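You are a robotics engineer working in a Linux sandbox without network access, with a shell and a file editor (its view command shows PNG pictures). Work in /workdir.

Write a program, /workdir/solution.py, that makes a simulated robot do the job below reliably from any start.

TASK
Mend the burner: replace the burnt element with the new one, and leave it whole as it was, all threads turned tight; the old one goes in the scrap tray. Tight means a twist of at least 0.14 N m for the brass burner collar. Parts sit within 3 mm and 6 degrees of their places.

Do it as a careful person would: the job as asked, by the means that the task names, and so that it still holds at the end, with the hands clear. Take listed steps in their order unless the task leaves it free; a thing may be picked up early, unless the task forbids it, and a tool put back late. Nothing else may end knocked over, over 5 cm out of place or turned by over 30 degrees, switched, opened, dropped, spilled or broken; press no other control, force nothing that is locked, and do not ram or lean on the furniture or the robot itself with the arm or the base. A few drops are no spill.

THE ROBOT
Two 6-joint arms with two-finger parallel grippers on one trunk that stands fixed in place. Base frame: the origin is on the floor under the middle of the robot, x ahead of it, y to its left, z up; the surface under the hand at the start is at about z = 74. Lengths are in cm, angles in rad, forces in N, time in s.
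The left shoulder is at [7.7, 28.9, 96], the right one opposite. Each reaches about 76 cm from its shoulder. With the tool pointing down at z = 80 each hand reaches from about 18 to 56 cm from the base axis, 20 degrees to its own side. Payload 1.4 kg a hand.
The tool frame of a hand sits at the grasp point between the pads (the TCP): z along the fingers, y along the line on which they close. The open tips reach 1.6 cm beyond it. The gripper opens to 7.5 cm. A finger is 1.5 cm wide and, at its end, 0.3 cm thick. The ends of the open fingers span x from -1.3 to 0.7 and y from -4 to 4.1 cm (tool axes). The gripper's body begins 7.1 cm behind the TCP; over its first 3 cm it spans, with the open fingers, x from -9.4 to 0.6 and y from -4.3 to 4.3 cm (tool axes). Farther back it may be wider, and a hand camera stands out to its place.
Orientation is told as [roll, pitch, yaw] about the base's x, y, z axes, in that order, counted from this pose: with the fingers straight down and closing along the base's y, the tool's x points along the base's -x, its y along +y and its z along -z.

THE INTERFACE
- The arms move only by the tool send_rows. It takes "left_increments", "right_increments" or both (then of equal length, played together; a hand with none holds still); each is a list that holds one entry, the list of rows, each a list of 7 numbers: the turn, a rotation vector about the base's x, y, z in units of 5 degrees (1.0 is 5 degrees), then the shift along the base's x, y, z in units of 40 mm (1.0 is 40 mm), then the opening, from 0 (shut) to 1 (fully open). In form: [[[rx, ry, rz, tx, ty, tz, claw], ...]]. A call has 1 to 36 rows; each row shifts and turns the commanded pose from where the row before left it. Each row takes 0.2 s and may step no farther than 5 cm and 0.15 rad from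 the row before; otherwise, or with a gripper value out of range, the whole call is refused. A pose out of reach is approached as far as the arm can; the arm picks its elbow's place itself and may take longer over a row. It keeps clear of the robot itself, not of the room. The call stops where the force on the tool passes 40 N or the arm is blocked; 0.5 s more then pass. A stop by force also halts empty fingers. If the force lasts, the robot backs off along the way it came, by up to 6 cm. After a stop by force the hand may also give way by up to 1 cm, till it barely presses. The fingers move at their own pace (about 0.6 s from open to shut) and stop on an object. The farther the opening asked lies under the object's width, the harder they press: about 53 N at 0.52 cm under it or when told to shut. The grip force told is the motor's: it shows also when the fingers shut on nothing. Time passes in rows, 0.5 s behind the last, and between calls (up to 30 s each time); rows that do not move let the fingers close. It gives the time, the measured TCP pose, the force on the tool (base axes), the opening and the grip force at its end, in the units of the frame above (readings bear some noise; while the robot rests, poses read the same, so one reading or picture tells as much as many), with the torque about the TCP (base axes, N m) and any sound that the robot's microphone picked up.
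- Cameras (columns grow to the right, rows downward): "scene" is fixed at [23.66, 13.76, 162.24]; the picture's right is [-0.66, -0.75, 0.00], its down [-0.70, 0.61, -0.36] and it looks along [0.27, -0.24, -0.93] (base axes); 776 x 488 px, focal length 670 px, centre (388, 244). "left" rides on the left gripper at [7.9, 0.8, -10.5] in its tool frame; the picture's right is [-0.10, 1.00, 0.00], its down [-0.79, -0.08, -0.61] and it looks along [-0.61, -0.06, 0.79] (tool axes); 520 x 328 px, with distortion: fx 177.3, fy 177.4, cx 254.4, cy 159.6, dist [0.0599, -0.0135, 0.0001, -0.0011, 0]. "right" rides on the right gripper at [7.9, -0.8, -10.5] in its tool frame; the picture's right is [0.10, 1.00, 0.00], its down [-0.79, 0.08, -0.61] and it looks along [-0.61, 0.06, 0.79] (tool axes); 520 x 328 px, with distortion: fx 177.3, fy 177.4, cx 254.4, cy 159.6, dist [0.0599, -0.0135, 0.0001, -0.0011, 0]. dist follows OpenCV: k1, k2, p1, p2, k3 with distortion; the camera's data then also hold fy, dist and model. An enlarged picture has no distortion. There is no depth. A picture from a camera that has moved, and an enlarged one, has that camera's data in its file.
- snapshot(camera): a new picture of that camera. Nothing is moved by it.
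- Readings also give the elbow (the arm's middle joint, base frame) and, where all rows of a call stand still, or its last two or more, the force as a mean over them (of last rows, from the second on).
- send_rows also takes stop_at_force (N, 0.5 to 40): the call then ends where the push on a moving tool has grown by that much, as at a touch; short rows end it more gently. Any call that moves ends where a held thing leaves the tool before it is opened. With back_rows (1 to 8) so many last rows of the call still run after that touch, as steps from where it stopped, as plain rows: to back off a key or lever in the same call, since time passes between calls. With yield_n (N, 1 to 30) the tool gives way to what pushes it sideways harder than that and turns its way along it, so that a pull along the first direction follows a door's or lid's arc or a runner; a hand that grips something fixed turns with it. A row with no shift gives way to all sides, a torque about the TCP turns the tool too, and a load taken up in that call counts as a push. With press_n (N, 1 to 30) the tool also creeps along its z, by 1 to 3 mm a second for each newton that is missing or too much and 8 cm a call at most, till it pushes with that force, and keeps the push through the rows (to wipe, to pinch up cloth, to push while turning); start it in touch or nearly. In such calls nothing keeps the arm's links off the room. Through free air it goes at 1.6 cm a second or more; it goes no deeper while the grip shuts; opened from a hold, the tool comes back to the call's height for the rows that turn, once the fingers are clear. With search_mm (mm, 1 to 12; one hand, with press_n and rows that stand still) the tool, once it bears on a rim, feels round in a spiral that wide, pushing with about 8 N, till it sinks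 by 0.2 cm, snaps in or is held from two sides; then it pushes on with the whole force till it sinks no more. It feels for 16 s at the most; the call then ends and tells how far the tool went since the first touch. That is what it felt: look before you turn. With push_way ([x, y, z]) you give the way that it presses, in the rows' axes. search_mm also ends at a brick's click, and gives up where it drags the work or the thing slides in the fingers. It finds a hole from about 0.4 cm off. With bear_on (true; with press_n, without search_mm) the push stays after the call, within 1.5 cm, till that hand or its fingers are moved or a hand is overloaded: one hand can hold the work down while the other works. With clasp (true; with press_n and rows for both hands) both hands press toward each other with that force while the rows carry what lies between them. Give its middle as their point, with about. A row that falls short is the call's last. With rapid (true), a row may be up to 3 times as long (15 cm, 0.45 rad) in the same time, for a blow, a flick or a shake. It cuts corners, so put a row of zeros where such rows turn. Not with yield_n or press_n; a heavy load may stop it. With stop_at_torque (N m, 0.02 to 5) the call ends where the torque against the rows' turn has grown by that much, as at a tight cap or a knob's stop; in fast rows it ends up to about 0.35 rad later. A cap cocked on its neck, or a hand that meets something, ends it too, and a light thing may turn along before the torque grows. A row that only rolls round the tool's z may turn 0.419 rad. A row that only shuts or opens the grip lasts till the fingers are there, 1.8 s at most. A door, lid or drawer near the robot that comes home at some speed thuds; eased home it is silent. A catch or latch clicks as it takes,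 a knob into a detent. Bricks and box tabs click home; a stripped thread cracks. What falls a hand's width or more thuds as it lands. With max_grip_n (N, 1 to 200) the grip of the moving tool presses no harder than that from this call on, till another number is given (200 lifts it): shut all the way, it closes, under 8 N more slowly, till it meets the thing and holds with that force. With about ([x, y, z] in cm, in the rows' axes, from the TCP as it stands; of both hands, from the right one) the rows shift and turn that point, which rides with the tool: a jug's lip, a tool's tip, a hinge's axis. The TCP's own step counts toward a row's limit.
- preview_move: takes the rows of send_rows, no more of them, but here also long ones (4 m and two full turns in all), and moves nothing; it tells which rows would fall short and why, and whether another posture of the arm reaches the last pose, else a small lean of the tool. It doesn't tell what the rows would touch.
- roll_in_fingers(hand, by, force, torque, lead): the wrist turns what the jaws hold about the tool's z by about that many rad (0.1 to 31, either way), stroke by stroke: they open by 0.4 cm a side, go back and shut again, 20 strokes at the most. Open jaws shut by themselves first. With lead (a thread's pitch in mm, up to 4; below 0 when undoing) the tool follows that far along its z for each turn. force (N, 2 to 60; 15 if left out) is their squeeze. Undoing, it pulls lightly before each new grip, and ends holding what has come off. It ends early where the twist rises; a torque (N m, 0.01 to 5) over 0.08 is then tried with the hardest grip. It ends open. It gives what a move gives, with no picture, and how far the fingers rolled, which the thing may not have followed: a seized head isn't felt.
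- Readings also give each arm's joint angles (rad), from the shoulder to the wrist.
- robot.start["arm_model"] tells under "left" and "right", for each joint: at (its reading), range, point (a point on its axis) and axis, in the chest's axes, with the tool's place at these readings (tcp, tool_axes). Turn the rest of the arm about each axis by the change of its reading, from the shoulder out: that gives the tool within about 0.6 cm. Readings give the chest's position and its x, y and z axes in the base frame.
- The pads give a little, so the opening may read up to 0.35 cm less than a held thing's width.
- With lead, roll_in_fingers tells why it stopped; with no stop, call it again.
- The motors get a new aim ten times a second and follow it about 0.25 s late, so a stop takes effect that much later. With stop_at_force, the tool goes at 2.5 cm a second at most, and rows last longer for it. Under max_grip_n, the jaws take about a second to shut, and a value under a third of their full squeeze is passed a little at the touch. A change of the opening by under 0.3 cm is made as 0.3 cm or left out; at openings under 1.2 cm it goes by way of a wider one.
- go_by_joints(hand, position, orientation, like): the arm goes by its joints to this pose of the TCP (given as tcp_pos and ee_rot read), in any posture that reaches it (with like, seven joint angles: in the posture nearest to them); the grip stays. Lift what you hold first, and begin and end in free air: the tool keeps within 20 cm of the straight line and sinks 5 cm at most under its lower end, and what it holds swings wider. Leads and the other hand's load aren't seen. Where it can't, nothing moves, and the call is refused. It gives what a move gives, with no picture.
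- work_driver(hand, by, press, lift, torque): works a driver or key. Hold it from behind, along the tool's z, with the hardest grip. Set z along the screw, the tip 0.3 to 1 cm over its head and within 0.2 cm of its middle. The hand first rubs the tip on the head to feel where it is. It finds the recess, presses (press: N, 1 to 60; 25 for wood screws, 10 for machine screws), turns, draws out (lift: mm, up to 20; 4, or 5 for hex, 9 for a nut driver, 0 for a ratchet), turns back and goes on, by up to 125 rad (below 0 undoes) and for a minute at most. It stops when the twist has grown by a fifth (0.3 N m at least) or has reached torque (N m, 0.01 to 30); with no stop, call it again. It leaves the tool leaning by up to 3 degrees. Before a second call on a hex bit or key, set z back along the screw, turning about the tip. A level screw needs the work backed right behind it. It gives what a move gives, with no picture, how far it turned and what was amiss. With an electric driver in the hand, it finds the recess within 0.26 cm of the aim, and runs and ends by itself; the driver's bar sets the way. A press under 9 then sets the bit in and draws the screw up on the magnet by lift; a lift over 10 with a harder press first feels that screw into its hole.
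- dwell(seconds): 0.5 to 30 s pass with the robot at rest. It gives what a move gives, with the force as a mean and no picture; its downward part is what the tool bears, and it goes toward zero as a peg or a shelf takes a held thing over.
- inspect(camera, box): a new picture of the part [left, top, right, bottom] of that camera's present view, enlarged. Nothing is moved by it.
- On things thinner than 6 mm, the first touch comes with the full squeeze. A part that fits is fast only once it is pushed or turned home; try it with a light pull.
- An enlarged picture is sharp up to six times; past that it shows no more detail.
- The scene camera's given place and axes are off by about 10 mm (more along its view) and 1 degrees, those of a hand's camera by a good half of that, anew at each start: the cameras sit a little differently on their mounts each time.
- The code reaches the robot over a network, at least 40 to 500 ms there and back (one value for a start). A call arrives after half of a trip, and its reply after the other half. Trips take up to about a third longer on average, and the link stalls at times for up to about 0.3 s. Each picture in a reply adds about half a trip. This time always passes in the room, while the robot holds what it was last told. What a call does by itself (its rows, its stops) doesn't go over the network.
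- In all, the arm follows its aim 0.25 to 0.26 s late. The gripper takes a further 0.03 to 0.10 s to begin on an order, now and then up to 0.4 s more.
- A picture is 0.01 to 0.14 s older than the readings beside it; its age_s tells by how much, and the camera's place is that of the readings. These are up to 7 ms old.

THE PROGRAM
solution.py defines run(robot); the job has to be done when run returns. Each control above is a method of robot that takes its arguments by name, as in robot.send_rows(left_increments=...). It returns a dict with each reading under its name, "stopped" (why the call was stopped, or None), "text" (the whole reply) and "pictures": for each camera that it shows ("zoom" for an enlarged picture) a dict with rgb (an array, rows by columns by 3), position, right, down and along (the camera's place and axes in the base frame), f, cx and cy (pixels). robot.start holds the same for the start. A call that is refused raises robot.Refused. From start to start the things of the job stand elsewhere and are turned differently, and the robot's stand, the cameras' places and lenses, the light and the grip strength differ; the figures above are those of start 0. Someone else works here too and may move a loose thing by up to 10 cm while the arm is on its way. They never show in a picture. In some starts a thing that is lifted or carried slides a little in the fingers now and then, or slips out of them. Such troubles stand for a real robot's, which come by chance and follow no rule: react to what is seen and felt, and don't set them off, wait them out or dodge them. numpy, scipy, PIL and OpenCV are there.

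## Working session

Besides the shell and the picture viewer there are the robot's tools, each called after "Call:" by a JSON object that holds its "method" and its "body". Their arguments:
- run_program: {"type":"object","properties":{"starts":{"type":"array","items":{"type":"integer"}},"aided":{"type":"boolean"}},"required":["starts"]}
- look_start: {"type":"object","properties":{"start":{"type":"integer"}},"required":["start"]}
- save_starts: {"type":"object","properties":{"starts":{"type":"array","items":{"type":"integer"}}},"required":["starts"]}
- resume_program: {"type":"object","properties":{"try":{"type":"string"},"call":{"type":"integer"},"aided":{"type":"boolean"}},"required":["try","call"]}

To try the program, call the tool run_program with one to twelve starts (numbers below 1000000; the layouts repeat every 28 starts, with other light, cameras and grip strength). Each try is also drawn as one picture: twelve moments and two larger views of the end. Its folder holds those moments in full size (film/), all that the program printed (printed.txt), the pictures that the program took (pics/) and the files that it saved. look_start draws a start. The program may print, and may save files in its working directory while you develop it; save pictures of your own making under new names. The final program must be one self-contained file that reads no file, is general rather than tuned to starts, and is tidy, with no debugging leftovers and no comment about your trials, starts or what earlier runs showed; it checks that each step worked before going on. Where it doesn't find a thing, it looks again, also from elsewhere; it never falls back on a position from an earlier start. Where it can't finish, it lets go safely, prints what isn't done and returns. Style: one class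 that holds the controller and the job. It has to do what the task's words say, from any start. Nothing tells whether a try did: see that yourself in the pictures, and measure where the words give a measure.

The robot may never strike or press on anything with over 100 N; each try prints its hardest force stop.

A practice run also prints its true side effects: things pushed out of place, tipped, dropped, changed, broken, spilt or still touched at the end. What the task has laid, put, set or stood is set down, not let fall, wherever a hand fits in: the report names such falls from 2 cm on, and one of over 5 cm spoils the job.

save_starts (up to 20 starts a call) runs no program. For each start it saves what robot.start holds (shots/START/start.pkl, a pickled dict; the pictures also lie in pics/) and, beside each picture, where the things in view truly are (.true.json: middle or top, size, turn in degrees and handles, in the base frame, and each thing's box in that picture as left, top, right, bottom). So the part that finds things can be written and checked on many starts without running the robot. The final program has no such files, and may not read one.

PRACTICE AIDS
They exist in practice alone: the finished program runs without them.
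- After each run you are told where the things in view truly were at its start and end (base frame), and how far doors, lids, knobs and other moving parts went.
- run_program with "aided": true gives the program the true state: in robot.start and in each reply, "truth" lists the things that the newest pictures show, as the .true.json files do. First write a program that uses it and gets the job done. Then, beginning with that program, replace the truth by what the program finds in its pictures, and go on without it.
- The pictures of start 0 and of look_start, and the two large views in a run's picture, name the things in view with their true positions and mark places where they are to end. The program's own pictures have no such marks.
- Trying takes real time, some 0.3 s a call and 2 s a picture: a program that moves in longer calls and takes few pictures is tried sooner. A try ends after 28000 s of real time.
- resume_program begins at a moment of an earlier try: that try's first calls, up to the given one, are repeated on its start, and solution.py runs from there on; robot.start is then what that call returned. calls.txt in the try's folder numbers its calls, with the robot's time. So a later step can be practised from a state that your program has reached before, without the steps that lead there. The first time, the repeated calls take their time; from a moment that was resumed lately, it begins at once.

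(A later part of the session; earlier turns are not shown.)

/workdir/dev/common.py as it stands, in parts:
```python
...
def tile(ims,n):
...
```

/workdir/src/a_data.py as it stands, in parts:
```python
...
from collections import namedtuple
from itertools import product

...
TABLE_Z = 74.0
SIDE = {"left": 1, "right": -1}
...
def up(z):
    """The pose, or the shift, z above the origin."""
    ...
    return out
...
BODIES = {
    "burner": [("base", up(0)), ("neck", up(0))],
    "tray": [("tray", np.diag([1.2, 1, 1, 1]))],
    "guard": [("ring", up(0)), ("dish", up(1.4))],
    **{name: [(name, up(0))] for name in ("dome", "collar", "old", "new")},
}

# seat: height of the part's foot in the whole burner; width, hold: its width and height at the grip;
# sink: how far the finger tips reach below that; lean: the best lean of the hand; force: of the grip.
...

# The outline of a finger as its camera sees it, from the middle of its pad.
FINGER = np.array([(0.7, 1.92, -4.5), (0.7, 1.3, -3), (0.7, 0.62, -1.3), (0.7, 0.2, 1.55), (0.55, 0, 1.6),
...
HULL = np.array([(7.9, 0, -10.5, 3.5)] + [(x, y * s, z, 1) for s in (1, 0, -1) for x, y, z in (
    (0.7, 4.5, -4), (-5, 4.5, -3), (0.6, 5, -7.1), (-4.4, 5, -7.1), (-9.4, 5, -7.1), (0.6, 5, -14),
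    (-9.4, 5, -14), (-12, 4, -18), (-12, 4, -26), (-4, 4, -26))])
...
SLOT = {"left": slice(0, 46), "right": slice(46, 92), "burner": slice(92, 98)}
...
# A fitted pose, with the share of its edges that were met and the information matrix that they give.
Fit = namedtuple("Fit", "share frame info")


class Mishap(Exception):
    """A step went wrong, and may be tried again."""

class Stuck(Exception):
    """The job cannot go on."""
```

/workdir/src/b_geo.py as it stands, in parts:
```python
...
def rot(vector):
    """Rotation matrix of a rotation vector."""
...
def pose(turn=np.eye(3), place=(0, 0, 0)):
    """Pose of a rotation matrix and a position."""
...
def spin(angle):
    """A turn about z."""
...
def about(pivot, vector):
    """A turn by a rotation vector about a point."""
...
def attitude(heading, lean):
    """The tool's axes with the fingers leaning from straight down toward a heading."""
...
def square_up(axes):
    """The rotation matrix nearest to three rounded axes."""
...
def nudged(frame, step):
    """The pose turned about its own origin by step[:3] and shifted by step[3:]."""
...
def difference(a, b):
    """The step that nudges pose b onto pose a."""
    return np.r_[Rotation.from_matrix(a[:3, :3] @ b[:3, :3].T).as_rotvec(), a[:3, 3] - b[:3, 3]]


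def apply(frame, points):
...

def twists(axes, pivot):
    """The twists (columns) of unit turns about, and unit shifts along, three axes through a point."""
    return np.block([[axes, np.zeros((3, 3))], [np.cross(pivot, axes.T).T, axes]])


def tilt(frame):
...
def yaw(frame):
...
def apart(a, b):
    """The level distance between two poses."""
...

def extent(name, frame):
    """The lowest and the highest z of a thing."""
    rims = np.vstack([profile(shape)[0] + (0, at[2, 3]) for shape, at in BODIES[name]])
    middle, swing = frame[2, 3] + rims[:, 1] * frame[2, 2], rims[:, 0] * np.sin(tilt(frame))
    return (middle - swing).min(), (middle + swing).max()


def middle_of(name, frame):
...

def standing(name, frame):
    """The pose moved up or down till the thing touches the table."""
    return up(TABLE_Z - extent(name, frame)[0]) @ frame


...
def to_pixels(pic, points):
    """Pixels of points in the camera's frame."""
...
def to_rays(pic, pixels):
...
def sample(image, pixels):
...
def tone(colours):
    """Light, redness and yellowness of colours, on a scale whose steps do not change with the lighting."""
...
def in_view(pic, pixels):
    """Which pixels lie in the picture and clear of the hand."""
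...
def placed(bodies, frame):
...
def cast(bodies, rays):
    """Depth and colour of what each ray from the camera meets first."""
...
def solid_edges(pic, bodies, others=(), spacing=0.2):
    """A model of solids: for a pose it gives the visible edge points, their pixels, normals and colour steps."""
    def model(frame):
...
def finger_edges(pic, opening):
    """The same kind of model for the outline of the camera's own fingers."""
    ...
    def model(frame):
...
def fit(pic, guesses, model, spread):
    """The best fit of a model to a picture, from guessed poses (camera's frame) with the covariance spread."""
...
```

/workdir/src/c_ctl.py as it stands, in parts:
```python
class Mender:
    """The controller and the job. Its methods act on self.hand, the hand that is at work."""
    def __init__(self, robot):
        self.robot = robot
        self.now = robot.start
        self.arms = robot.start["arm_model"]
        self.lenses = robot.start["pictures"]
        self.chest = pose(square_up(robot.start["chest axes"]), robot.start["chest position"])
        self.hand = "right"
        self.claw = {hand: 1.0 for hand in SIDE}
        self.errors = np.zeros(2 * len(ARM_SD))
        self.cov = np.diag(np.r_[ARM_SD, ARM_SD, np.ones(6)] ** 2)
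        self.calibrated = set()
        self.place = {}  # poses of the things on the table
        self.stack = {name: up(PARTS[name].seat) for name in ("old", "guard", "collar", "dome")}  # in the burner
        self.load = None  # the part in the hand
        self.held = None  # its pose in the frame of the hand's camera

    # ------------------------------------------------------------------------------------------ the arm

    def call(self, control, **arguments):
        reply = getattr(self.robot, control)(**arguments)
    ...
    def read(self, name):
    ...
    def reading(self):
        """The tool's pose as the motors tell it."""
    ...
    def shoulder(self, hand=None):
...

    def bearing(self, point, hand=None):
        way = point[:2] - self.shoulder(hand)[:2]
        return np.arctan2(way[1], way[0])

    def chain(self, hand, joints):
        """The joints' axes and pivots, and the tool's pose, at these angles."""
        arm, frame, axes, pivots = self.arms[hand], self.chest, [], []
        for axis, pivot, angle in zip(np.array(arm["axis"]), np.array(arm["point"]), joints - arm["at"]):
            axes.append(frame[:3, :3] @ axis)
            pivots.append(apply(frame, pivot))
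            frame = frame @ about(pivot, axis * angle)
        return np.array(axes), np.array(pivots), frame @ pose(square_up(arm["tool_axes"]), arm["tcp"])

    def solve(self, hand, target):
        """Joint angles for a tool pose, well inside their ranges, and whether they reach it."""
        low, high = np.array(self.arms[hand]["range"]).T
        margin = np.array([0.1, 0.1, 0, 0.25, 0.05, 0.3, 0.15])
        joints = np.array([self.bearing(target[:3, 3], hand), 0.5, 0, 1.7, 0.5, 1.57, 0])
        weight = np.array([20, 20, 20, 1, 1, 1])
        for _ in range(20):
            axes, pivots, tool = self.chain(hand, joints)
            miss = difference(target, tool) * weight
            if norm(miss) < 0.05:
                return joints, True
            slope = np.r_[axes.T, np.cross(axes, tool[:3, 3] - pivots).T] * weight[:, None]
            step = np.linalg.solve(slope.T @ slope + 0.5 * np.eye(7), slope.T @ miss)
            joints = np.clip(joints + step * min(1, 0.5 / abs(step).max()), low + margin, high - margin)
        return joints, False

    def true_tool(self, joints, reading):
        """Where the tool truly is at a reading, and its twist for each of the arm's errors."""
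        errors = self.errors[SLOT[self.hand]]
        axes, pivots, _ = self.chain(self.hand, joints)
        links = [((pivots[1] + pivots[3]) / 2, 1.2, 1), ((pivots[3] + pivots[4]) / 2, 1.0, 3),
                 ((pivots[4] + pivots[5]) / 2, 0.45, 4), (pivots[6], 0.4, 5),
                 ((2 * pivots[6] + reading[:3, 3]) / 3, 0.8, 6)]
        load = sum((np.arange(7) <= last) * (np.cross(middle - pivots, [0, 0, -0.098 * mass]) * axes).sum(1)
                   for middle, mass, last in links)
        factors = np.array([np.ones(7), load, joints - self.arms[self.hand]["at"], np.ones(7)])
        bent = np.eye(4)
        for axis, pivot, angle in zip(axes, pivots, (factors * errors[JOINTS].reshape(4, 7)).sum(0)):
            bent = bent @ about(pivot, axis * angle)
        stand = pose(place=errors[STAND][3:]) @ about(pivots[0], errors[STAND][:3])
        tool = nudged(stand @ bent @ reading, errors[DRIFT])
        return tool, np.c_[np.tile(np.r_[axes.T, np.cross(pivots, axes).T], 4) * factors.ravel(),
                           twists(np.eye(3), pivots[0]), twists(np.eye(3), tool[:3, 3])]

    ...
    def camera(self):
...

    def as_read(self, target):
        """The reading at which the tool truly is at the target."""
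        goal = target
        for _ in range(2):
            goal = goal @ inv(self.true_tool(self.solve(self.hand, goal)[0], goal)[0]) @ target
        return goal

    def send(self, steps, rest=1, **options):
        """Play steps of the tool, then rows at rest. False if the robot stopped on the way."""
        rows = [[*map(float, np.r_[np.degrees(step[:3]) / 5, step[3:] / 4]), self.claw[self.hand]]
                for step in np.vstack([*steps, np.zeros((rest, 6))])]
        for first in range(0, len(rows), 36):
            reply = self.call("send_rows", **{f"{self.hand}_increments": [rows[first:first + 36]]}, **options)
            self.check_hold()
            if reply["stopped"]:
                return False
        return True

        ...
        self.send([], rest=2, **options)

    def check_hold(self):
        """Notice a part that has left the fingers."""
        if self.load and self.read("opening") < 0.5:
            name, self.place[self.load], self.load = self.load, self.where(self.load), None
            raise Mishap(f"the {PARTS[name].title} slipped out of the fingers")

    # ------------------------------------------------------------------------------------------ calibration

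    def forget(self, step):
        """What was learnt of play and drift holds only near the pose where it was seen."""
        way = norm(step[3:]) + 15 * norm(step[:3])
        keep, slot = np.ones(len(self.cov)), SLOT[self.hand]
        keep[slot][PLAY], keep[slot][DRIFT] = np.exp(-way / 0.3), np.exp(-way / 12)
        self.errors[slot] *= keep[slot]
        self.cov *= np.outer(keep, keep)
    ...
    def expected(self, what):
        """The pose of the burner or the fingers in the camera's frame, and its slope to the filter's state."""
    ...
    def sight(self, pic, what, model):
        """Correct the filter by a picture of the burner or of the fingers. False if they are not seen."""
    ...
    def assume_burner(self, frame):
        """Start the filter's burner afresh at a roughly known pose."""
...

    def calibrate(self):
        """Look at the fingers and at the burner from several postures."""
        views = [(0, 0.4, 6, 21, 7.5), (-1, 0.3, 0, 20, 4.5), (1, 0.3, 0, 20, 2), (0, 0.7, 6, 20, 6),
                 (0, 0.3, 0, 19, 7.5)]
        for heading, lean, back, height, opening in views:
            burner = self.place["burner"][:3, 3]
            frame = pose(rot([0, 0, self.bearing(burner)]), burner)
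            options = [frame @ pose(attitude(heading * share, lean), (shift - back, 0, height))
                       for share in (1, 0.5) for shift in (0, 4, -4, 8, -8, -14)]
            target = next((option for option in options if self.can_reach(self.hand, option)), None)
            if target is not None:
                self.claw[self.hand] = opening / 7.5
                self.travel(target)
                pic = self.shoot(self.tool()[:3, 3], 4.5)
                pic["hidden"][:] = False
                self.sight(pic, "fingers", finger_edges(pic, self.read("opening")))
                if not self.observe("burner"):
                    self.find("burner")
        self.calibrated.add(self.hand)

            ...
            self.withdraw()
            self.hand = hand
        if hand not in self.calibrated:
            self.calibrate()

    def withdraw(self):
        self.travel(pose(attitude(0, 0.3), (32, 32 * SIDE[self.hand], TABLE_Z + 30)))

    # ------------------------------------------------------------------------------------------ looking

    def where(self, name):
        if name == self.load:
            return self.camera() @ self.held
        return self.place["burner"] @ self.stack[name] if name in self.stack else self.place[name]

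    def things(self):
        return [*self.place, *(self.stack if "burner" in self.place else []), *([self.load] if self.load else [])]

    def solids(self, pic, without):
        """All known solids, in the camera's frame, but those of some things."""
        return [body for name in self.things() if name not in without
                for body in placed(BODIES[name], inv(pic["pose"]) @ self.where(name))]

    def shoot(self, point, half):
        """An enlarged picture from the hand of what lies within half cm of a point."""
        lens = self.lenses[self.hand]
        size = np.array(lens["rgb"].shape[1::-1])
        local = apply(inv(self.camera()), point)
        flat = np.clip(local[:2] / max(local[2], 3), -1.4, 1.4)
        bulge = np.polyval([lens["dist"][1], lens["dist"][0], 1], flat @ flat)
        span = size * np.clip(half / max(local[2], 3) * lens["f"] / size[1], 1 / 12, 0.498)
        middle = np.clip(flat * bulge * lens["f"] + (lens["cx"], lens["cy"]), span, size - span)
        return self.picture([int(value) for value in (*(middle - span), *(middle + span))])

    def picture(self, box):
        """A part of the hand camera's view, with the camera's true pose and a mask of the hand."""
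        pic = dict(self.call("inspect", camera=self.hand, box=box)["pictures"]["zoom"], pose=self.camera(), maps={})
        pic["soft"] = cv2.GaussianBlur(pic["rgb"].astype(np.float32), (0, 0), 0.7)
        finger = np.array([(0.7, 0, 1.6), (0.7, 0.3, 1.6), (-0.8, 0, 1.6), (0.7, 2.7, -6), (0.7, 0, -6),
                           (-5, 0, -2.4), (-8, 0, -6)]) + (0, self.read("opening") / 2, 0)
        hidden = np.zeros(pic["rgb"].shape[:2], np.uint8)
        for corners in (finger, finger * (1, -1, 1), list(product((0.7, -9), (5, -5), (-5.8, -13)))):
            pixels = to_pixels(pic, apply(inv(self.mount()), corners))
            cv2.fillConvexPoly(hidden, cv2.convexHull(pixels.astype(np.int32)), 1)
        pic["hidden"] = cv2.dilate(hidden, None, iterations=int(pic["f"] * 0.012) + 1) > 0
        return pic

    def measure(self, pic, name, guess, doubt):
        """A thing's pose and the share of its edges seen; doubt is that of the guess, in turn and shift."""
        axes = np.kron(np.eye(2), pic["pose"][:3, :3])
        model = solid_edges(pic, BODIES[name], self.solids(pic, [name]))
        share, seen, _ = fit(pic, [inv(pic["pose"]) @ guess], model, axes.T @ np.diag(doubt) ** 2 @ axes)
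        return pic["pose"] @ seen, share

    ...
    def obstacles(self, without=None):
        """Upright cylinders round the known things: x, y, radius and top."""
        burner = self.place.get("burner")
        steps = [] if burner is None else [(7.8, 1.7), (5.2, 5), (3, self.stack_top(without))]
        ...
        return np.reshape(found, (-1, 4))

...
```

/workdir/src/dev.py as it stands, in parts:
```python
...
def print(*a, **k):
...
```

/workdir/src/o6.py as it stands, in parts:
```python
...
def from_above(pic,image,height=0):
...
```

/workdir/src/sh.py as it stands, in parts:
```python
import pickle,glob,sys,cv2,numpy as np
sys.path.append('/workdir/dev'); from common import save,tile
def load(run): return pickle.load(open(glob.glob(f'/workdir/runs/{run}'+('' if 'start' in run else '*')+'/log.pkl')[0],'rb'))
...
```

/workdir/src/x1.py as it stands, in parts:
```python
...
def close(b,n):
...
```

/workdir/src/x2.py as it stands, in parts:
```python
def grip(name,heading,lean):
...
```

View /workdir/view/a.png

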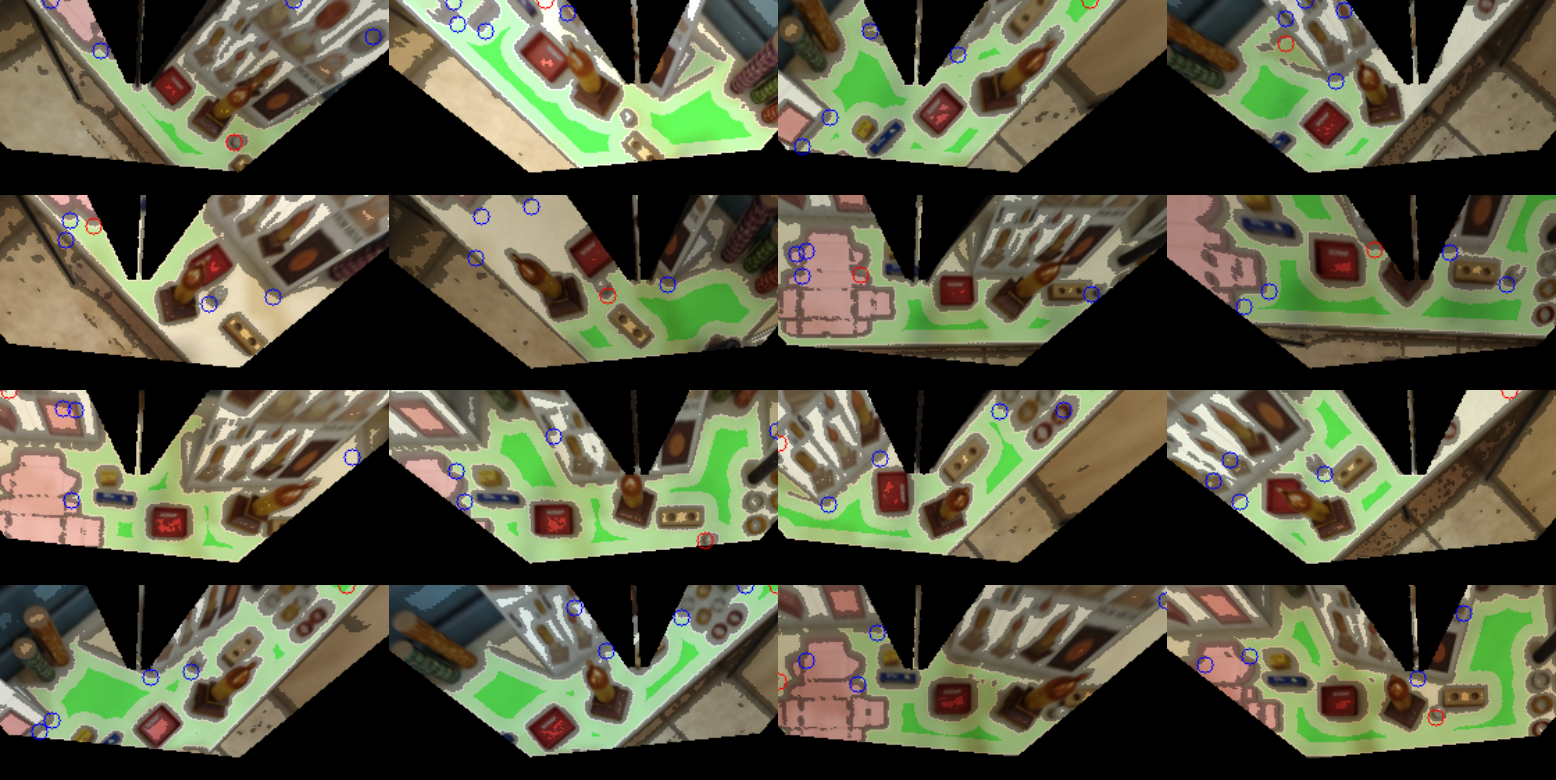

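```bash
cd /workdir/src && mkdir -p old && cp *.py old/ && python - <<'E'
s=open('a_data.py').read()
a=s.index("# seat: height"); b=s.index("# The outline of a finger")
s=s[:a]+'''# seat: height of the part's foot in the whole burner; entry: how far it slides on to get there;
# width, band: its width at the grip, and the heights between which the finger tips may end;
# lean, force: the best lean of the hand, and its grip; rights: the tilt from which it stands up by itself;
# rests: the tilts at which it can lie.
Part = namedtuple("Part", "title seat entry width band lean force rights rests")
ELEMENT_RESTS = (0.52, np.pi / 2, np.pi)
PARTS = {
    "old": Part("burnt element", 5.2, 1.0, 3.6, (1.25, 2.1), 0.45, 50, 0.4, ELEMENT_RESTS),
    "new": Part("new element", 5.2, 1.0, 3.6, (1.2, 2.1), 0.7, 200, 0.4, ELEMENT_RESTS),
    "guard": Part("guard ring with the dish", 6.2, 1.4, 4.68, (0.6, 2.6), 0.4, 25, 0.6, ()),
    "collar": Part("collar", 5.2, 3.2, 5.9, (1.2, 4.5), 0.25, 35, 0.6, (np.pi / 2,)),
    "dome": Part("dome", 9.6, 0.7, 1.36, (4.05, 5.4), 0.35, 30, 0.8, (2.15,)),
}
PITCH, THREAD, PIN_OFFSET = 0.25, 0.76, 0.9
TIGHT = 0.3  # N m as the motors reckon it: the twist asked for, with a margin for their friction

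# How a thing shows from above: its radius and height, and the bounds of its tone.
Look = namedtuple("Look", "radius height low high")
LOOKS = {
    "burner": Look(6, 3, (-9, 0.27, 0), (-0.8, 0.7, 0.55)),
    "tray": Look(5.5, 1, (-9, 0.8, -1), (0, 9, 0.45)),
    "new": Look(2, 2, (-0.7, -1, -1), (9, 0.35, 0.35)),
    "old": Look(1.8, 2, (-9, 0, -1), (-0.6, 0.7, 0.4)),
    "guard": Look(2.3, 2, (-9, -1, -1), (-0.3, 0.9, 0.65)),
    "collar": Look(3, 3, (-9, 0.15, 0.55), (9, 0.7, 9)),
    "dome": Look(2.7, 2.5, (-9, 0.45, 0.45), (9, 0.95, 1.1)),
}

# The table's surface in front of the robot, cell by cell.
CELL = 0.5
GRID = np.dstack(np.broadcast_arrays(*np.ogrid[15:80:CELL, -70:70:CELL], TABLE_Z))

'''+s[b:]
s=s.replace('''Fit = namedtuple("Fit", "share frame info")
''','''Fit = namedtuple("Fit", "share frame info")

# A way to move a part: the tool's pose on the part, and the part's pose on the burner, the tray or the table.
Plan = namedtuple("Plan", "cost hand grip support goal")
''')
open('a_data.py','w').write(s)

s=open('b_geo.py').read()
s=s.replace('''    return np.r_[Rotation.from_matrix(a[:3, :3] @ b[:3, :3].T).as_rotvec(), a[:3, 3] - b[:3, 3]]
''','''    turn = Rotation.from_matrix(a[..., :3, :3] @ b[..., :3, :3].swapaxes(-1, -2))
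    return np.concatenate([turn.as_rotvec(), a[..., :3, 3] - b[..., :3, 3]], -1)


def alike(a, b, turn, shift):
    step = difference(a, b)
    return (norm(step[..., :3], axis=-1) < turn) & (norm(step[..., 3:], axis=-1) < shift)
''')
s=s.replace('''def twists(axes''','''def carried(frames, points):
    """The places of points on each of many poses."""
    return np.asarray(points, float) @ frames[:, :3, :3].swapaxes(1, 2) + frames[:, None, :3, 3]


def twists(axes''')
s=s.replace('''def standing(name, frame):
    """The pose moved up or down till the thing touches the table."""
    return up(TABLE_Z - extent(name, frame)[0]) @ frame
''','''def lying(name, turn):
    """The pose of a thing, turned by a rotation vector, that lies on the plane z = 0 over the origin."""
    frame = pose(rot(turn))
    return pose(rot(turn), (*-middle_of(name, frame)[:2], -extent(name, frame)[0]))


def resting_poses(name):
    """The ways in which a thing may lie over the origin: the usual ones, then those after a fall."""
    if name not in PARTS:
        return [[spin(step * np.pi / 12) for step in range(6 if name == "burner" else 12)]]
    fallen = [spin(step * np.pi / 6) @ lying(name, (rest, 0, 0))
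              for rest in PARTS[name].rests for step in range(12 if rest < 3 else 1)]
    return [[up(0)], [up(0), *fallen]]


def grip_on(name, heading, lean):
    """The tool's pose on a part, with the part's axis between the middles of the pads."""
    low, high = PARTS[name].band
    corners = np.array([0.8, -0.7]) * np.sin(lean) + 0.6 * np.cos(lean)
    height = low + corners.max() if abs(lean) < np.pi / 2 else high + corners.min()
    return pose(attitude(heading, lean), (0, 0, height)) @ pose(place=(0.1, 0, -1))
''')
s+='''def from_above(pic, image, height=0.0):
    """An image of a picture's size as it lies over the cells of the grid; zero where these are not seen."""
    points = apply(inv(pic["pose"]), GRID + (0, 0, height))
    pixels = to_pixels(pic, points)
    steep = norm(points, axis=2) < 2.6 * (pic["pose"][2, 3] - TABLE_Z)
    return sample(image.astype(np.float32), pixels) * (in_view(pic, pixels) & (points[..., 2] > 2) & steep)


def edgy(pic):
    """Which pixels lie at an edge."""
    slope = norm(np.gradient(cv2.GaussianBlur(tone(pic["soft"]), (0, 0), 0.8), axis=(0, 1)), axis=(0, 3))
    return cv2.dilate(np.uint8(slope > 0.012 + 2 * np.percentile(slope, 25)), None) > 0


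def bare_table(pic, burner):
    """The radius of bare table seen round each cell. The table is the plain surface next to the burner."""
    room = cv2.distanceTransform(np.uint8(from_above(pic, ~edgy(pic)) > 0.9), cv2.DIST_L2, 5) * CELL
    labels = cv2.connectedComponents(np.uint8(room > 0.7))[1]
    distance = norm(GRID - burner[:3, 3], axis=2)
    votes = (labels > 0) * (distance < 11) * np.exp(-distance / 3) * from_above(pic, pic["soft"].mean(2)) ** 4
    return room * (labels > 0) * (labels == np.bincount(labels.ravel(), votes.ravel()).argmax())


def disc_mean(cells, radius):
    kernel = cv2.getStructuringElement(cv2.MORPH_ELLIPSE, (2 * round(radius / CELL) + 1,) * 2)
    return cv2.filter2D(np.float32(cells), -1, kernel / kernel.sum())


def likeness(pic, name, room):
    """How much each cell looks like the middle of a thing: of its tone and, if it is small, amid bare table."""
    look, tones, edges = LOOKS[name], tone(pic["soft"]), edgy(pic)
    tones[..., 0] -= np.percentile(tones[..., 0], 85)
    like = ((tones > look.low) & (tones < look.high)).all(2) & (edges | (name != "new"))
    score = disc_mean(from_above(pic, like, look.height), look.radius)
    if name in PARTS:
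        bare = from_above(pic, ~edges, look.height) * (0.3 + 0.7 * (room > 0))
        score *= 0.3 + disc_mean(bare, look.radius + 4)
    return cv2.GaussianBlur(score, (0, 0), 1.5)


def peaks_of(score, spacing, least):
    """The cells where a score peaks, the best first."""
    score = score.copy()
    while score.max() > least:
        cell = np.unravel_index(score.argmax(), score.shape)
        yield cell
        score[norm(GRID - GRID[cell], axis=2) < spacing] = least


'''
open('b_geo.py','w').write(s)

s=open('c_ctl.py').read()
def sub(a,b,new):
    global s
    i=s.index(a); j=s.index(b,i) if b else len(s); s=s[:i]+new+s[j:]
s=s.replace('''        self.held = None  # its pose in the frame of the hand's camera
''','''        self.held = None  # its pose in the frame of the hand's camera
        self.lost = ["burner", "tray", "new"]  # what has to be looked for
        self.sockets = 0.0  # the direction of the burner's two sockets
        self.room = np.zeros(GRID.shape[:2])  # the radius of bare table round each cell
''')
sub("    def bearing(","    def true_tool",'''    def bearing(self, point, hand=None):
        way = point[..., :2] - self.shoulder(hand)[:2]
        return np.arctan2(way[..., 1], way[..., 0])

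    def chain(self, hand, joints):
        """The joints' axes and pivots, and the tool's pose, for each row of joint angles."""
        arm, frames, axes, pivots = self.arms[hand], np.tile(self.chest, (len(joints), 1, 1)), [], []
        for axis, pivot, angles in zip(arm["axis"], arm["point"], (joints - arm["at"]).T[..., None, None]):
            axes.append(frames[:, :3, :3] @ axis)
            pivots.append(frames[:, :3] @ (*pivot, 1))
            x, y, z = axis / norm(axis)
            twist = np.array([(0, -z, y, 0), (z, 0, -x, 0), (-y, x, 0, 0), (0, 0, 0, 0)])
            twist[:, 3] = -twist[:, :3] @ pivot
            frames = frames @ (np.eye(4) + np.sin(angles) * twist + (1 - np.cos(angles)) * (twist @ twist))
        return np.stack(axes, 1), np.stack(pivots, 1), frames @ pose(square_up(arm["tool_axes"]), arm["tcp"])

    def solve(self, hand, targets):
        """Joint angles for tool poses, well inside their ranges, and whether they reach them."""
        low, high = np.array(self.arms[hand]["range"]).T
        margin, weight = np.array([0.1, 0.1, 0, 0.25, 0.05, 0.3, 0.15]), np.array([20, 20, 20, 1, 1, 1])
        joints = np.tile([0, 0.5, 0, 1.7, 0.5, 1.57, 0], (len(targets), 1))
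        joints[:, 0] = self.bearing(targets[:, :3, 3], hand)
        for _ in range(20):
            axes, pivots, tools = self.chain(hand, joints)
            miss = difference(targets, tools) * weight
            reached = norm(miss, axis=1) < 0.05
            if reached.all():
                break
            slope = np.dstack([axes, np.cross(axes, tools[:, None, :3, 3] - pivots)]) * weight * (margin > 0)[:, None]
            step = np.linalg.solve(slope @ slope.swapaxes(1, 2) + 0.5 * np.eye(7), slope @ miss[..., None])[..., 0]
            step /= np.maximum(1, 2 * abs(step).max(1, keepdims=True))
            joints = np.clip(joints + step, low + margin, high - margin)
        return joints, reached

''')
s=s.replace("axes, pivots, _ = self.chain(self.hand, joints)","(axes,), (pivots,), _ = self.chain(self.hand, joints[None])")
sub("    def as_read(","    def send(",'''    def as_read(self, targets):
        """The readings at which the tool truly is at these poses."""
        goals = np.array(targets)
        for _ in range(2):
            true = [self.true_tool(joints, goal)[0] for joints, goal in zip(self.solve(self.hand, goals)[0], goals)]
            goals = goals @ inv(true) @ targets
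        return goals

''')
sub("    def send(","    # ------------------------------------------------------------------------------------------ calibration",'''    def send(self, steps, **options):
        """Play steps of the tool and come to rest. False if a stop at a torque was asked for and came."""
        rows = [[*map(float, np.r_[np.degrees(step[:3]) / 5, step[3:] / 4]), self.claw[self.hand]]
                for step in np.vstack([*steps, np.zeros(6)])]
        for first in range(0, len(rows), 36):
            reply = self.call("send_rows", **{f"{self.hand}_increments": [rows[first:first + 36]]}, **options)
            self.check_hold()
            if reply["stopped"] and "stop_at_torque" in options:
                return False
            if reply["stopped"]:
                raise Mishap(f"the hand was stopped ({reply['stopped']})")
        return True

    def move(self, *targets, pace=2.5, swing=0.14, **options):
        """Take the tool through true poses, by at most pace cm and swing rad a row."""
        last, steps = self.reading(), []
        for goal in self.as_read(targets):
            way = difference(goal, last)
            count = int(max(norm(way[3:]) / pace, norm(way[:3]) / swing)) + 1
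            steps += [way / count] * count
            last = goal
        return self.send(steps, **options)

    def rise(self, height, pace=0.6):
        count = int(abs(height) / pace) + 1
        self.send([(0, 0, 0, 0, 0, height / count)] * count)

    def fingers(self, width, force=200):
        self.claw[self.hand] = float(np.clip(width / 7.5, 0, 1))
        self.send([np.zeros(6)], max_grip_n=force)

    def travel(self, target):
        """Go up, over what stands in the way along an arc round the shoulder, and down to a pose."""
        pivot = pose(place=(*self.shoulder()[:2], 0))
        start = self.tool()
        first, last = self.bearing(start[:3, 3]), self.bearing(target[:3, 3])
        near, far = spin(-first) @ inv(pivot) @ start, spin(-last) @ inv(pivot) @ target
        path = np.array([pivot @ spin(first + s * (last - first)) @ nudged(near, s * difference(far, near))
                         for s in np.linspace(0, 1, 3 + int(apart(start, target) / 4))])
        obstacles = self.obstacles()
        hang = 2
        if self.load:
            on_tool = inv(start) @ self.where(self.load)
            hang = max(frame[2, 3] - extent(self.load, frame @ on_tool)[0] for frame in path)
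        below = (norm(obstacles[:, :2] - path[:, None, :2, 3], axis=2) < obstacles[:, 2] + 5.5).any(0)
        path[:, 2, 3] = np.maximum(path[:, 2, 3], max([TABLE_Z + 2.3, *obstacles[below, 3]]) + hang + 1.5)
        while not self.is_clear(up(-1) @ path, obstacles).all():
            path[:, 2, 3] = np.maximum(path[:, 2, 3], path[:, 2, 3].min() + 1)
        self.move(*path, pace=2 if self.load else 3)
        if path[-1, 2, 3] > target[2, 3] + 1:
            self.move(target, pace=1.5)

    def view(self, point, heading=0.0, lean=0.2, back=8, height=26):
        """Go where the hand's camera looks down on a point. False if the arm has no such pose."""
        frame = pose(rot([0, 0, self.bearing(point)]), (*point[:2], TABLE_Z))
        options = np.array([frame @ pose(attitude(heading * share, lean), (shift - back, 0, height))
                            for share in (1, 0.5) for shift in (0, 4, -4, 8, -8, -14, -20)])
        options = options[self.can_reach(self.hand, options)]
        if len(options):
            self.travel(options[0])
        return len(options) > 0

    def withdraw(self):
        self.travel(pose(attitude(0, 0.3), (32, 34 * SIDE[self.hand], TABLE_Z + 30)))

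    def use(self, hand):
        """Put a hand to work, with the other one out of its way."""
        if hand != self.hand:
            self.withdraw()
            self.hand = hand
        if hand not in self.calibrated and "burner" not in self.lost:
            self.calibrate()

''')
sub("    def calibrate(","    # ------------------------------------------------------------------------------------------ looking",'''    def calibrate(self):
        """Look at the fingers and at the burner from several postures."""
        views = [(7.5, 0, 0.4, 6, 21), (4.5, -1, 0.3, 0, 20), (2, 1, 0.3, 0, 20), (6, 0, 0.7, 6, 20),
                 (3, 0, 0.3, 0, 19)]
        for opening, *posture in views:
            self.claw[self.hand] = opening / 7.5
            if self.view(self.place["burner"][:3, 3], *posture):
                pic = self.shoot(self.tool()[:3, 3], 4.5)
                pic["hidden"][:] = False
                self.sight(pic, "fingers", finger_edges(pic, self.read("opening")))
                if not self.observe("burner") and not self.spot("burner", self.picture()):
                    self.lose("burner")
        self.calibrated.add(self.hand)

''')
s=s.replace('''    def picture(self, box):
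        """A part of the hand camera's view, with the camera's true pose and a mask of the hand."""
''','''    def picture(self, box=None):
        """The hand camera's view or a part of it, with the camera's true pose and a mask of the hand."""
        box = box or [0, 0, *self.lenses[self.hand]["rgb"].shape[1::-1]]
''')
sub("    def solids(","    def shoot(",'''    def model(self, pic, name):
        """The edges of a thing, as far as the other things leave them in sight. The burner has its parts on."""
        group, bodies = [name], BODIES[name]
        if name == "burner":
            group += self.stack
            bodies = bodies + [body for part, at in self.stack.items() for body in placed(BODIES[part], at)]
        others = [body for other in self.things() if other not in group + self.lost
                  for body in placed(BODIES[other], inv(pic["pose"]) @ self.where(other))]
        return solid_edges(pic, bodies, others, 0.2 if name in PARTS else 0.25)

''')
sub("    def measure(",None,'''    def measure(self, pic, name, guesses, doubt, axes=np.eye(3)):
        """A thing's pose and the share of its edges seen. The guesses may be off by doubt, in turn and shift."""
        axes = np.kron(np.eye(2), pic["pose"][:3, :3].T @ axes)
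        share, seen, _ = fit(pic, inv(pic["pose"]) @ guesses, self.model(pic, name), axes * np.square(doubt) @ axes.T)
        return pic["pose"] @ seen, share

    def record(self, name, frame):
        if name == self.load:
            self.held = inv(self.camera()) @ frame
        elif name in self.stack:
            self.stack[name] = inv(self.place["burner"]) @ frame
        else:
            self.place[name] = frame if name in PARTS else pose(rot([0, 0, yaw(frame)]), (*frame[:2, 3], TABLE_Z))

    def observe(self, name):
        """Measure anew where a thing is, from where the hand stands. False if it is not about there."""
        if name == "burner":
            return self.observe_burner()
        frame, axes = self.where(name), np.eye(3)
        pic = self.shoot(middle_of(name, frame), LOOKS[name].radius + (1.5 if name == self.load else 2))
        if name == self.load:
            axes, pads = self.tool()[:3, :3], apply(self.tool(), (0, 0, 1))
            swung = [about(pads, axes[:, 1] * angle) @ frame for angle in np.arange(-0.9, 1, 0.15)]
            trials = [([frame], (0.04, 0.05, 0.04, 0.15, 0.15, 0.15)), (swung, (0.1, 0.1, 0.1, 0.6, 0.3, 0.6))]
        elif name in self.stack:
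            trials = [([frame], (0.03, 0.03, 0.001, 0.08, 0.08, 0.4))]
        else:
            trials = [([frame], (0.02, 0.02, 0.1, 1, 1, 0.3))]
        best, most = None, 0.5
        for guesses, doubt in trials:
            seen, share = self.measure(pic, name, guesses, doubt, axes)
            if share > most:
                best, most = seen, share + 0.05
            if share > 0.72:
                break
        if best is not None:
            self.record(name, best)
        return best is not None

    def observe_burner(self):
        top, slope = self.stack_top(), self.expected("burner")[1][3:5]
        unsure = np.sqrt(np.trace(slope @ self.cov @ slope.T))
        pic = self.shoot(apply(self.place["burner"], (0, 0, top / 2)), 3 + top / 2 + unsure)
        for doubt in (0.03, 1.5):
            self.cov[SLOT["burner"], SLOT["burner"]] += np.diag([0, 0, doubt / 10, doubt, doubt, 0]) ** 2
            if self.sight(pic, "burner", self.model(pic, "burner")):
                if not self.stack:
                    self.find_sockets(pic)
                return True
        return False

    def find_sockets(self, pic):
        """Tell by their darkness along which side of the bare burner its two sockets lie."""
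        frame = inv(self.camera()) @ self.place["burner"]
        points = [apply(frame @ spin(quarter * np.pi / 2), (PIN_OFFSET, 0, 6.15)) for quarter in range(4)]
        pixels = to_pixels(pic, np.reshape(points, (2, 2, 3)))
        light = tone(sample(cv2.erode(pic["soft"], None), pixels))[..., 0].max(0)
        if in_view(pic, pixels).all() and np.ptp(light) > 0.3:
            self.sockets = light.argmin() * np.pi / 2

    def find_pins(self):
        """Turn the new element's pose about its axis till its pins lie where brass shows."""
        pic = self.shoot(self.where("new")[:3, 3], 2.5)
        frame = inv(pic["pose"]) @ self.where("new")
        pixels = to_pixels(pic, apply(frame, (0, 0, 0.5)) + np.mgrid[-1.5:1.5:60j, -1.5:1.5:60j, 0:1].T[0])
        warmth = tone(sample(pic["soft"], pixels))[..., 1:].sum(2).ravel()
        brass = np.clip((warmth - np.median(warmth)) / 0.6, 0, 1) - 0.5
        rays = to_rays(pic, pixels.reshape(-1, 2))
        body = cast([("new", frame)], rays)[0]

        def agreement(angle):
            pins = [("pin", frame @ spin(angle) @ pose(place=(s * PIN_OFFSET, 0, 0))) for s in (1, -1)]
            return brass[cast(pins, rays)[0] < body].sum()
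        self.record("new", self.where("new") @ spin(max(np.radians(np.arange(-90, 90, 1.5)), key=agreement)))

    def lose(self, name):
        self.lost.append(name)
        raise Mishap(f"the {title(name)} is not where it was")

    def locate(self, name):
        """Measure anew where a thing is that has to be there."""
        name = "burner" if name in self.stack else name
        if not self.observe(name):
            self.lose(name)

    def spot(self, name, wide):
        """Take a close look at whatever resembles a thing in a wide picture. True if the thing is among it."""
        look, last = LOOKS[name], self.place.get(name)
        score = likeness(wide, name, self.room)
        score[np.min([norm(GRID - self.shoulder(hand), axis=2) for hand in SIDE], axis=0) > 73] = 0
        if last is not None:
            score *= 0.5 + np.exp(-(norm(GRID[..., :2] - last[:2, 3], axis=2) / 15) ** 2)
        points = [GRID[cell] for cell in peaks_of(score, 2 * look.radius, 0.08)][:12 if name == "new" else 5]
        doubt = (0.06, 0.06, 0.15, 2.5, 2.5, 1.5) if name == "burner" else (0.04, 0.04, 0.2, 1.3, 1.3, 0.4)
        pics = []
        for point in points:
            middle = point + (0, 0, look.height)
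            pic = next((pic for aim, pic in pics if norm(aim - middle) < 5), None) or self.shoot(middle, look.radius + 7)
            pics.append((middle, pic))
            for poses, enough in zip(resting_poses(name), (0.75 if name in PARTS else 0.5, 0.55)):
                frame, share = self.measure(pic, name, pose(place=point) @ poses, doubt)
                if share > enough and self.accept(name, frame):
                    return True
        return False

    def accept(self, name, frame):
        """Note a thing as found, unless what was seen is another thing."""
        if name == "burner":
            self.assume_burner(frame)
            return self.observe(name)
        if any(norm(middle_of(name, frame) - middle_of(other, self.where(other))) < 1.5
               for other in self.things() if other in PARTS and other not in self.lost):
            return False
        self.record(name, frame)
        return True

    def find_lost(self):
        """Look for what is lost: from here, from above its last place, then from elsewhere with either hand."""
        hands = [self.hand] if self.load else sorted(SIDE, key=lambda hand: hand != self.hand)
        places = [self.place[name][:2, 3] for name in self.lost if name in self.place]
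        lookouts = [(self.hand, None)] if places else []
        for points in ([(42, 16), (42, -4), (42, 36)], [(50, 8), (34, 26), (34, 46)]):
            lookouts += [(hand, point) for hand in hands for point in [*places, *np.multiply(points, (1, SIDE[hand]))]]
        for hand, point in lookouts:
            if not self.lost:
                break
            self.use(hand)
            if self.look_out(point, ["burner"]) and "burner" not in self.lost:
                self.use(hand)
            if "burner" not in self.lost:
                self.look_out(point, self.lost)
        if self.lost:
            raise Stuck(f"the {title(self.lost[0])} is nowhere to be seen")

    def look_out(self, point, names):
        """Look down on a point, or from here, for those of these things that are lost."""
        names = [name for name in names if name in self.lost]
        if not names or (point is not None and not self.view(point, height=18 if self.load else 26)):
            return False
        wide = self.map_table()
        self.lost = [name for name in self.lost if name not in names or not self.spot(name, wide)]
        return True

    def map_table(self):
        """Take a wide picture, and note the bare table that it shows."""
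        wide = self.picture()
        if "burner" not in self.lost:
            self.room = np.maximum(self.room, bare_table(wide, self.place["burner"]))
        return wide

''')
open('c_ctl.py','w').write(s)

s=open('b_geo.py').read()
s=s.replace('''def extent(name''','''def title(name):
    return PARTS[name].title if name in PARTS else name


def extent(name''')
open('b_geo.py','w').write(s)
E
cat > d_job.py <<'E'
    # ------------------------------------------------------------------------------------------ planning

    def stack_top(self, without=None):
        return max([6.2] + [extent(name, at)[1] for name, at in self.stack.items() if name != without])

    def obstacles(self, without=None):
        """Upright cylinders round the known things: x, y, radius and top."""
        burner = self.place.get("burner")
        steps = [] if burner is None else [(7.8, 1.7), (5.2, 5), (3, self.stack_top(without))]
        found = [(*burner[:2, 3], radius, TABLE_Z + top) for radius, top in steps]
        found += [(*middle_of(name, frame)[:2], 7.5 if name == "tray" else 3.2, extent(name, frame)[1])
                  for name, frame in self.place.items() if name not in ("burner", without)]
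        return np.reshape(found, (-1, 4))

    def is_clear(self, tools, obstacles):
        """At which poses the hand keeps off the table and, behind its finger tips, off the obstacles."""
        points, room = carried(tools, HULL[:, :3]), HULL[:, 3:]
        inside = norm(points[:, :, None, :2] - obstacles[:, :2], axis=3) < obstacles[:, 2] + room
        floor = np.where(inside, obstacles[:, 3], 0).max(2, keepdims=True, initial=TABLE_Z)
        tips = carried(tools, list(product((0.7, -0.8), (3, -3), [1.6])))
        return (points[..., 2:] - room > floor).all((1, 2)) & (tips[..., 2] > TABLE_Z + 0.15).all(1)

    def can_reach(self, hand, tools):
        """Which poses the arm reaches without meeting the robot's trunk."""
        points = carried(tools, HULL[:, :3])
        able = ~((points[..., 0] - HULL[:, 3] < 17.5) & (abs(points[..., 1]) < 43)).any(1)
        able &= norm(tools[:, :3, 3] - self.shoulder(hand), axis=1) < 74
        if able.any():
            able[able] = self.solve(hand, tools[able])[1]
        return able

    def can_work(self, hand, tools, name):
        """At which poses the hand can take or leave a part, coming from above."""
        able = self.is_clear(tools, self.obstacles(without=name))
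        for height in (0, 6):
            able[able] = self.can_reach(hand, up(height) @ tools[able])
        return able

    def awkwardness(self, hand, tools, sideways=False):
        """The cost of tool poses: for a turned or rolled wrist, and for coming low over what is not bare table."""
        heading = np.arctan2(-tools[:, 0, 1], tools[:, 1, 1]) - self.bearing(tools[:, :3, 3], hand)
        turn, roll = np.arccos(np.cos(heading)), abs(tools[:, 2, 1])
        points = carried(tools, [(0, 3.7, 1.6), (0, -3.7, 1.6), HULL[0, :3]])
        cells = np.clip((points[..., :2] - GRID[0, 0, :2]) / CELL, 0, np.array(self.room.shape) - 1).astype(int)
        unknown = (self.room[cells[..., 0], cells[..., 1]] < (0.5, 0.5, 3)) & (points[..., 2] < TABLE_Z + np.r_[3, 3, 10])
        cost = 0.3 * (turn - 1.5 * sideways) ** 2 + 4 * roll ** 2 + 0.15 * unknown.sum(1)
        return np.where((turn < 1.6) & (roll < 0.35) & (tools[:, 2, 2] < -0.25), cost, np.inf)

    def reluctance(self, hand, point):
        """The cost of working at a point with this hand."""
        stretch = max(norm(point[:2] - self.shoulder(hand)[:2]) - 48, 0)
        return 0.5 * (hand != self.hand) + 0.7 * (hand not in self.calibrated) + 0.1 * stretch

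    def grips(self, hand, name):
        """The tool's poses on a part by which the hand can take it, or holds it, with their costs."""
        frame = self.where(name)
        if name == self.load:
            return (inv(frame) @ self.tool())[None], np.zeros(1)
        upright = tilt(frame) < 0.2
        first = self.bearing(frame[:3, 3], hand) - yaw(frame) if upright else np.arctan2(frame[2, 1], frame[2, 0])
        best = PARTS[name].lean
        choices = [(first + step * np.pi / 12, lean) for step in range(24) for lean in best + 0.125 * np.arange(-30, 30)
                   if (0 <= lean < 1.1 if upright else abs(lean) < np.pi)]
        grips = np.array([grip_on(name, *choice) for choice in choices])
        costs = self.awkwardness(hand, frame @ grips) + 4 * np.minimum((np.array(choices)[:, 1] - best) ** 2, 0.5)
        if hand == self.hand:
            costs -= 1.5 * alike(frame @ grips, self.tool(), 0.06, 0.7)
        able = np.isfinite(costs)
        able[able] = self.can_work(hand, frame @ grips[able], name)
        return grips[able], costs[able] + self.reluctance(hand, frame[:3, 3])

    def spots(self, hand, name, shared):
        """The best places on the bare table for a part, with their costs; if shared, near both hands."""
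        room = self.room.copy()
        for x, y, radius, _ in self.obstacles(without=name):
            room = np.minimum(room, norm(GRID[..., :2] - (x, y), axis=2) - min(radius + 1.3, 7))
        reach = {side: norm(GRID[..., :2] - self.shoulder(side)[:2], axis=2) for side in SIDE}
        cost = 0.05 * norm(GRID - self.place["burner"][:3, 3], axis=2) + 0.5 * np.maximum(5.5 - room, 0) ** 2
        for side in SIDE if shared else [hand]:
            cost += 0.15 * np.maximum(abs(reach[side] - 41) - 8, 0)
        if name != "new" and "new" in self.place:
            cost += 0.3 * np.maximum(14 - norm(GRID - self.place["new"][:3, 3], axis=2), 0)
        cost[(room < 3.7) | (GRID[..., 0] < 26) | (GRID[..., 1] * SIDE[hand] < -18)] = np.inf
        return [(cost[cell], pose(place=GRID[cell])) for cell in islice(peaks_of(-cost, 5, -20), 6)]

    def goals(self, hand, name, support, shared):
        """The poses on a support that a part may be given, with their costs."""
        turns = np.arange(24) * np.pi / 12
        if support == "burner":
            seat = up(PARTS[name].seat + THREAD * (name == "collar"))
            if name == "new":
                return [(0, seat @ spin(self.sockets + turn)) for turn in (0, np.pi)]
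            return [(0.8 * (turn > 0 and name != "collar"), seat @ spin(turn)) for turn in turns]
        if support == "tray":
            places = [(0.3 * np.hypot(x, y), pose(place=(x, y, 0.4))) for x, y in product((0, 2, -2), (0, 1.2, -1.2))]
        else:
            places = self.spots(hand, name, shared)
        sockets = yaw(self.place["burner"]) + self.sockets
        return [(cost + (name == "new") * abs(np.sin(turn - sockets)), place @ spin(turn))
                for cost, place in places for turn in turns]

    def plan_with(self, hand, name, grips, support, slant, shared):
        """The cheapest plan to leave a part on a support, slanted about the line on which the fingers close."""
        (grips, grip_costs), goals = grips, self.goals(hand, name, support, shared)
        if not len(grips) or not goals:
            return None
        base = self.place.get(support, up(0))
        slants = np.array([lying(name, slant * grip[:3, 1]) if slant else up(0) for grip in grips])
        poses = np.array([goal for _, goal in goals])[:, None] @ slants
        tools = (base @ poses @ grips).reshape(-1, 4, 4)
        costs = np.add.outer([cost for cost, _ in goals], grip_costs).ravel()
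        costs += self.awkwardness(hand, tools, sideways=support == "table" and abs(slant) > 1)
        order = np.argsort(costs)[:np.isfinite(costs).sum()]
        for first in range(0, len(order), 300):
            batch = order[first:first + 300]
            for best in batch[self.can_work(hand, tools[batch], name)]:
                return Plan(costs[best], hand, grips[best % len(grips)], support, poses.reshape(-1, 4, 4)[best])
        return None

    def plan(self, name, support):
        """How to get a part onto a support or, failing that, how to put it on the table for a better grip."""
        grips = {hand: self.grips(hand, name) for hand in ([self.hand] if self.load else SIDE)}
        rights = PARTS[name].rights
        for slant in (0, rights / 2, rights, np.pi / 2):
            for onto in dict.fromkeys((support, "table")):
                if onto == "burner" and (slant or name in self.regrip):
                    continue
                plans = [self.plan_with(hand, name, grips[hand], onto, signed, onto != support)
                         for hand in grips for signed in {slant, -slant}]
                if any(plans):
                    return min(filter(None, plans), key=lambda plan: plan.cost)
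        raise Stuck(f"no hand can bring the {title(name)} to the {support}")

    # ------------------------------------------------------------------------------------------ moving parts

    def check_hold(self):
        """Notice a part that has left the fingers."""
        name = self.load
        if name and self.read("opening") < 0.5 * PARTS[name].width:
            self.place[name], self.load = self.where(name), None
            self.lost.append(name)
            raise Mishap(f"the {title(name)} slipped out of the fingers")

    def approach(self, name, grip):
        """Bring the open fingers down round a part, and centre them on it by sight."""
        above = extent(name, up(0))[1] - PARTS[name].band[0] + 0.8
        self.claw[self.hand] = min((PARTS[name].width + 1.7) / 7.5, 1.0)
        self.travel(up(above + 2.5) @ self.where(name) @ grip)
        self.locate(name)
        self.move(up(above) @ self.where(name) @ grip, self.where(name) @ grip, pace=0.8)
        for slack in (1, 1, 1.3, 1.7, 2.5):
            self.locate(name)
            miss = (inv(self.where(name) @ grip) @ self.tool())[:3, 3]
            if abs(miss[1]) < slack * (0.07 if name == "new" else 0.12) and norm(miss) < slack * 0.22:
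                return
            self.move(self.where(name) @ grip, pace=0.5)
        raise Mishap(f"the fingers do not get round the {title(name)}")

    def take(self, name, support):
        """Pick a part up, by a grip that suits where it is to go."""
        if tilt(self.where(name)) > 1:
            self.regrip.add(name)
        for again in (False, True, True):
            plan = self.plan(name, support)
            if again and plan.hand == self.hand and alike(self.where(name) @ plan.grip, self.tool(), 0.06, 0.7):
                break
            if again:
                self.rise(3)
            self.use(plan.hand)
            self.approach(name, plan.grip)
            if name != "new" or tilt(self.where(name)) > 0.2:
                break
            self.find_pins()
        self.fingers(0, PARTS[name].force)
        if abs(self.read("opening") - PARTS[name].width) > 0.5:
            raise Mishap(f"the fingers did not close on the {title(name)}")
        frame, seated = self.where(name), name in self.stack
        (self.stack if seated else self.place).pop(name)
        self.load = name
        self.record(name, frame)
        if name == "collar" and seated:
            self.try_pull(frame)
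        self.rise(2 + seated * PARTS[name].entry - (self.where(name)[2, 3] - frame[2, 3]))
        self.check_load()

    def try_pull(self, frame):
        """Pull too lightly to lift the burner, and leave the collar on it if a thread still holds it."""
        self.rise(1.2)
        if self.where("collar")[2, 3] < frame[2, 3] + 0.3:
            self.load, self.stack["collar"] = None, inv(self.place["burner"]) @ frame
            raise Mishap("the collar is not free yet")

    def check_load(self):
        """See how the part lies in the fingers now."""
        if not self.observe(self.load):
            self.regrip.add(self.load)

    def carrying(self, frame):
        """The tool's pose that gives its load this pose."""
        return frame @ inv(self.where(self.load)) @ self.tool()

    def lower(self, depth):
        """Go down by about this much, till the soft arm lags because its load bears on something."""
        aim = self.tool()[2, 3]
        count = int(depth / 1.3) + 1
        for step in [(depth + 0.3) / count] * count + [0.4] * 4:
            self.rise(-step, pace=0.3)
            aim -= step
            if self.tool()[2, 3] > aim + 0.5:
                break

    def wiggle(self):
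        """Feel round with the load, under the push that is on it."""
        phase = np.linspace(0, 6 * np.pi, 34)
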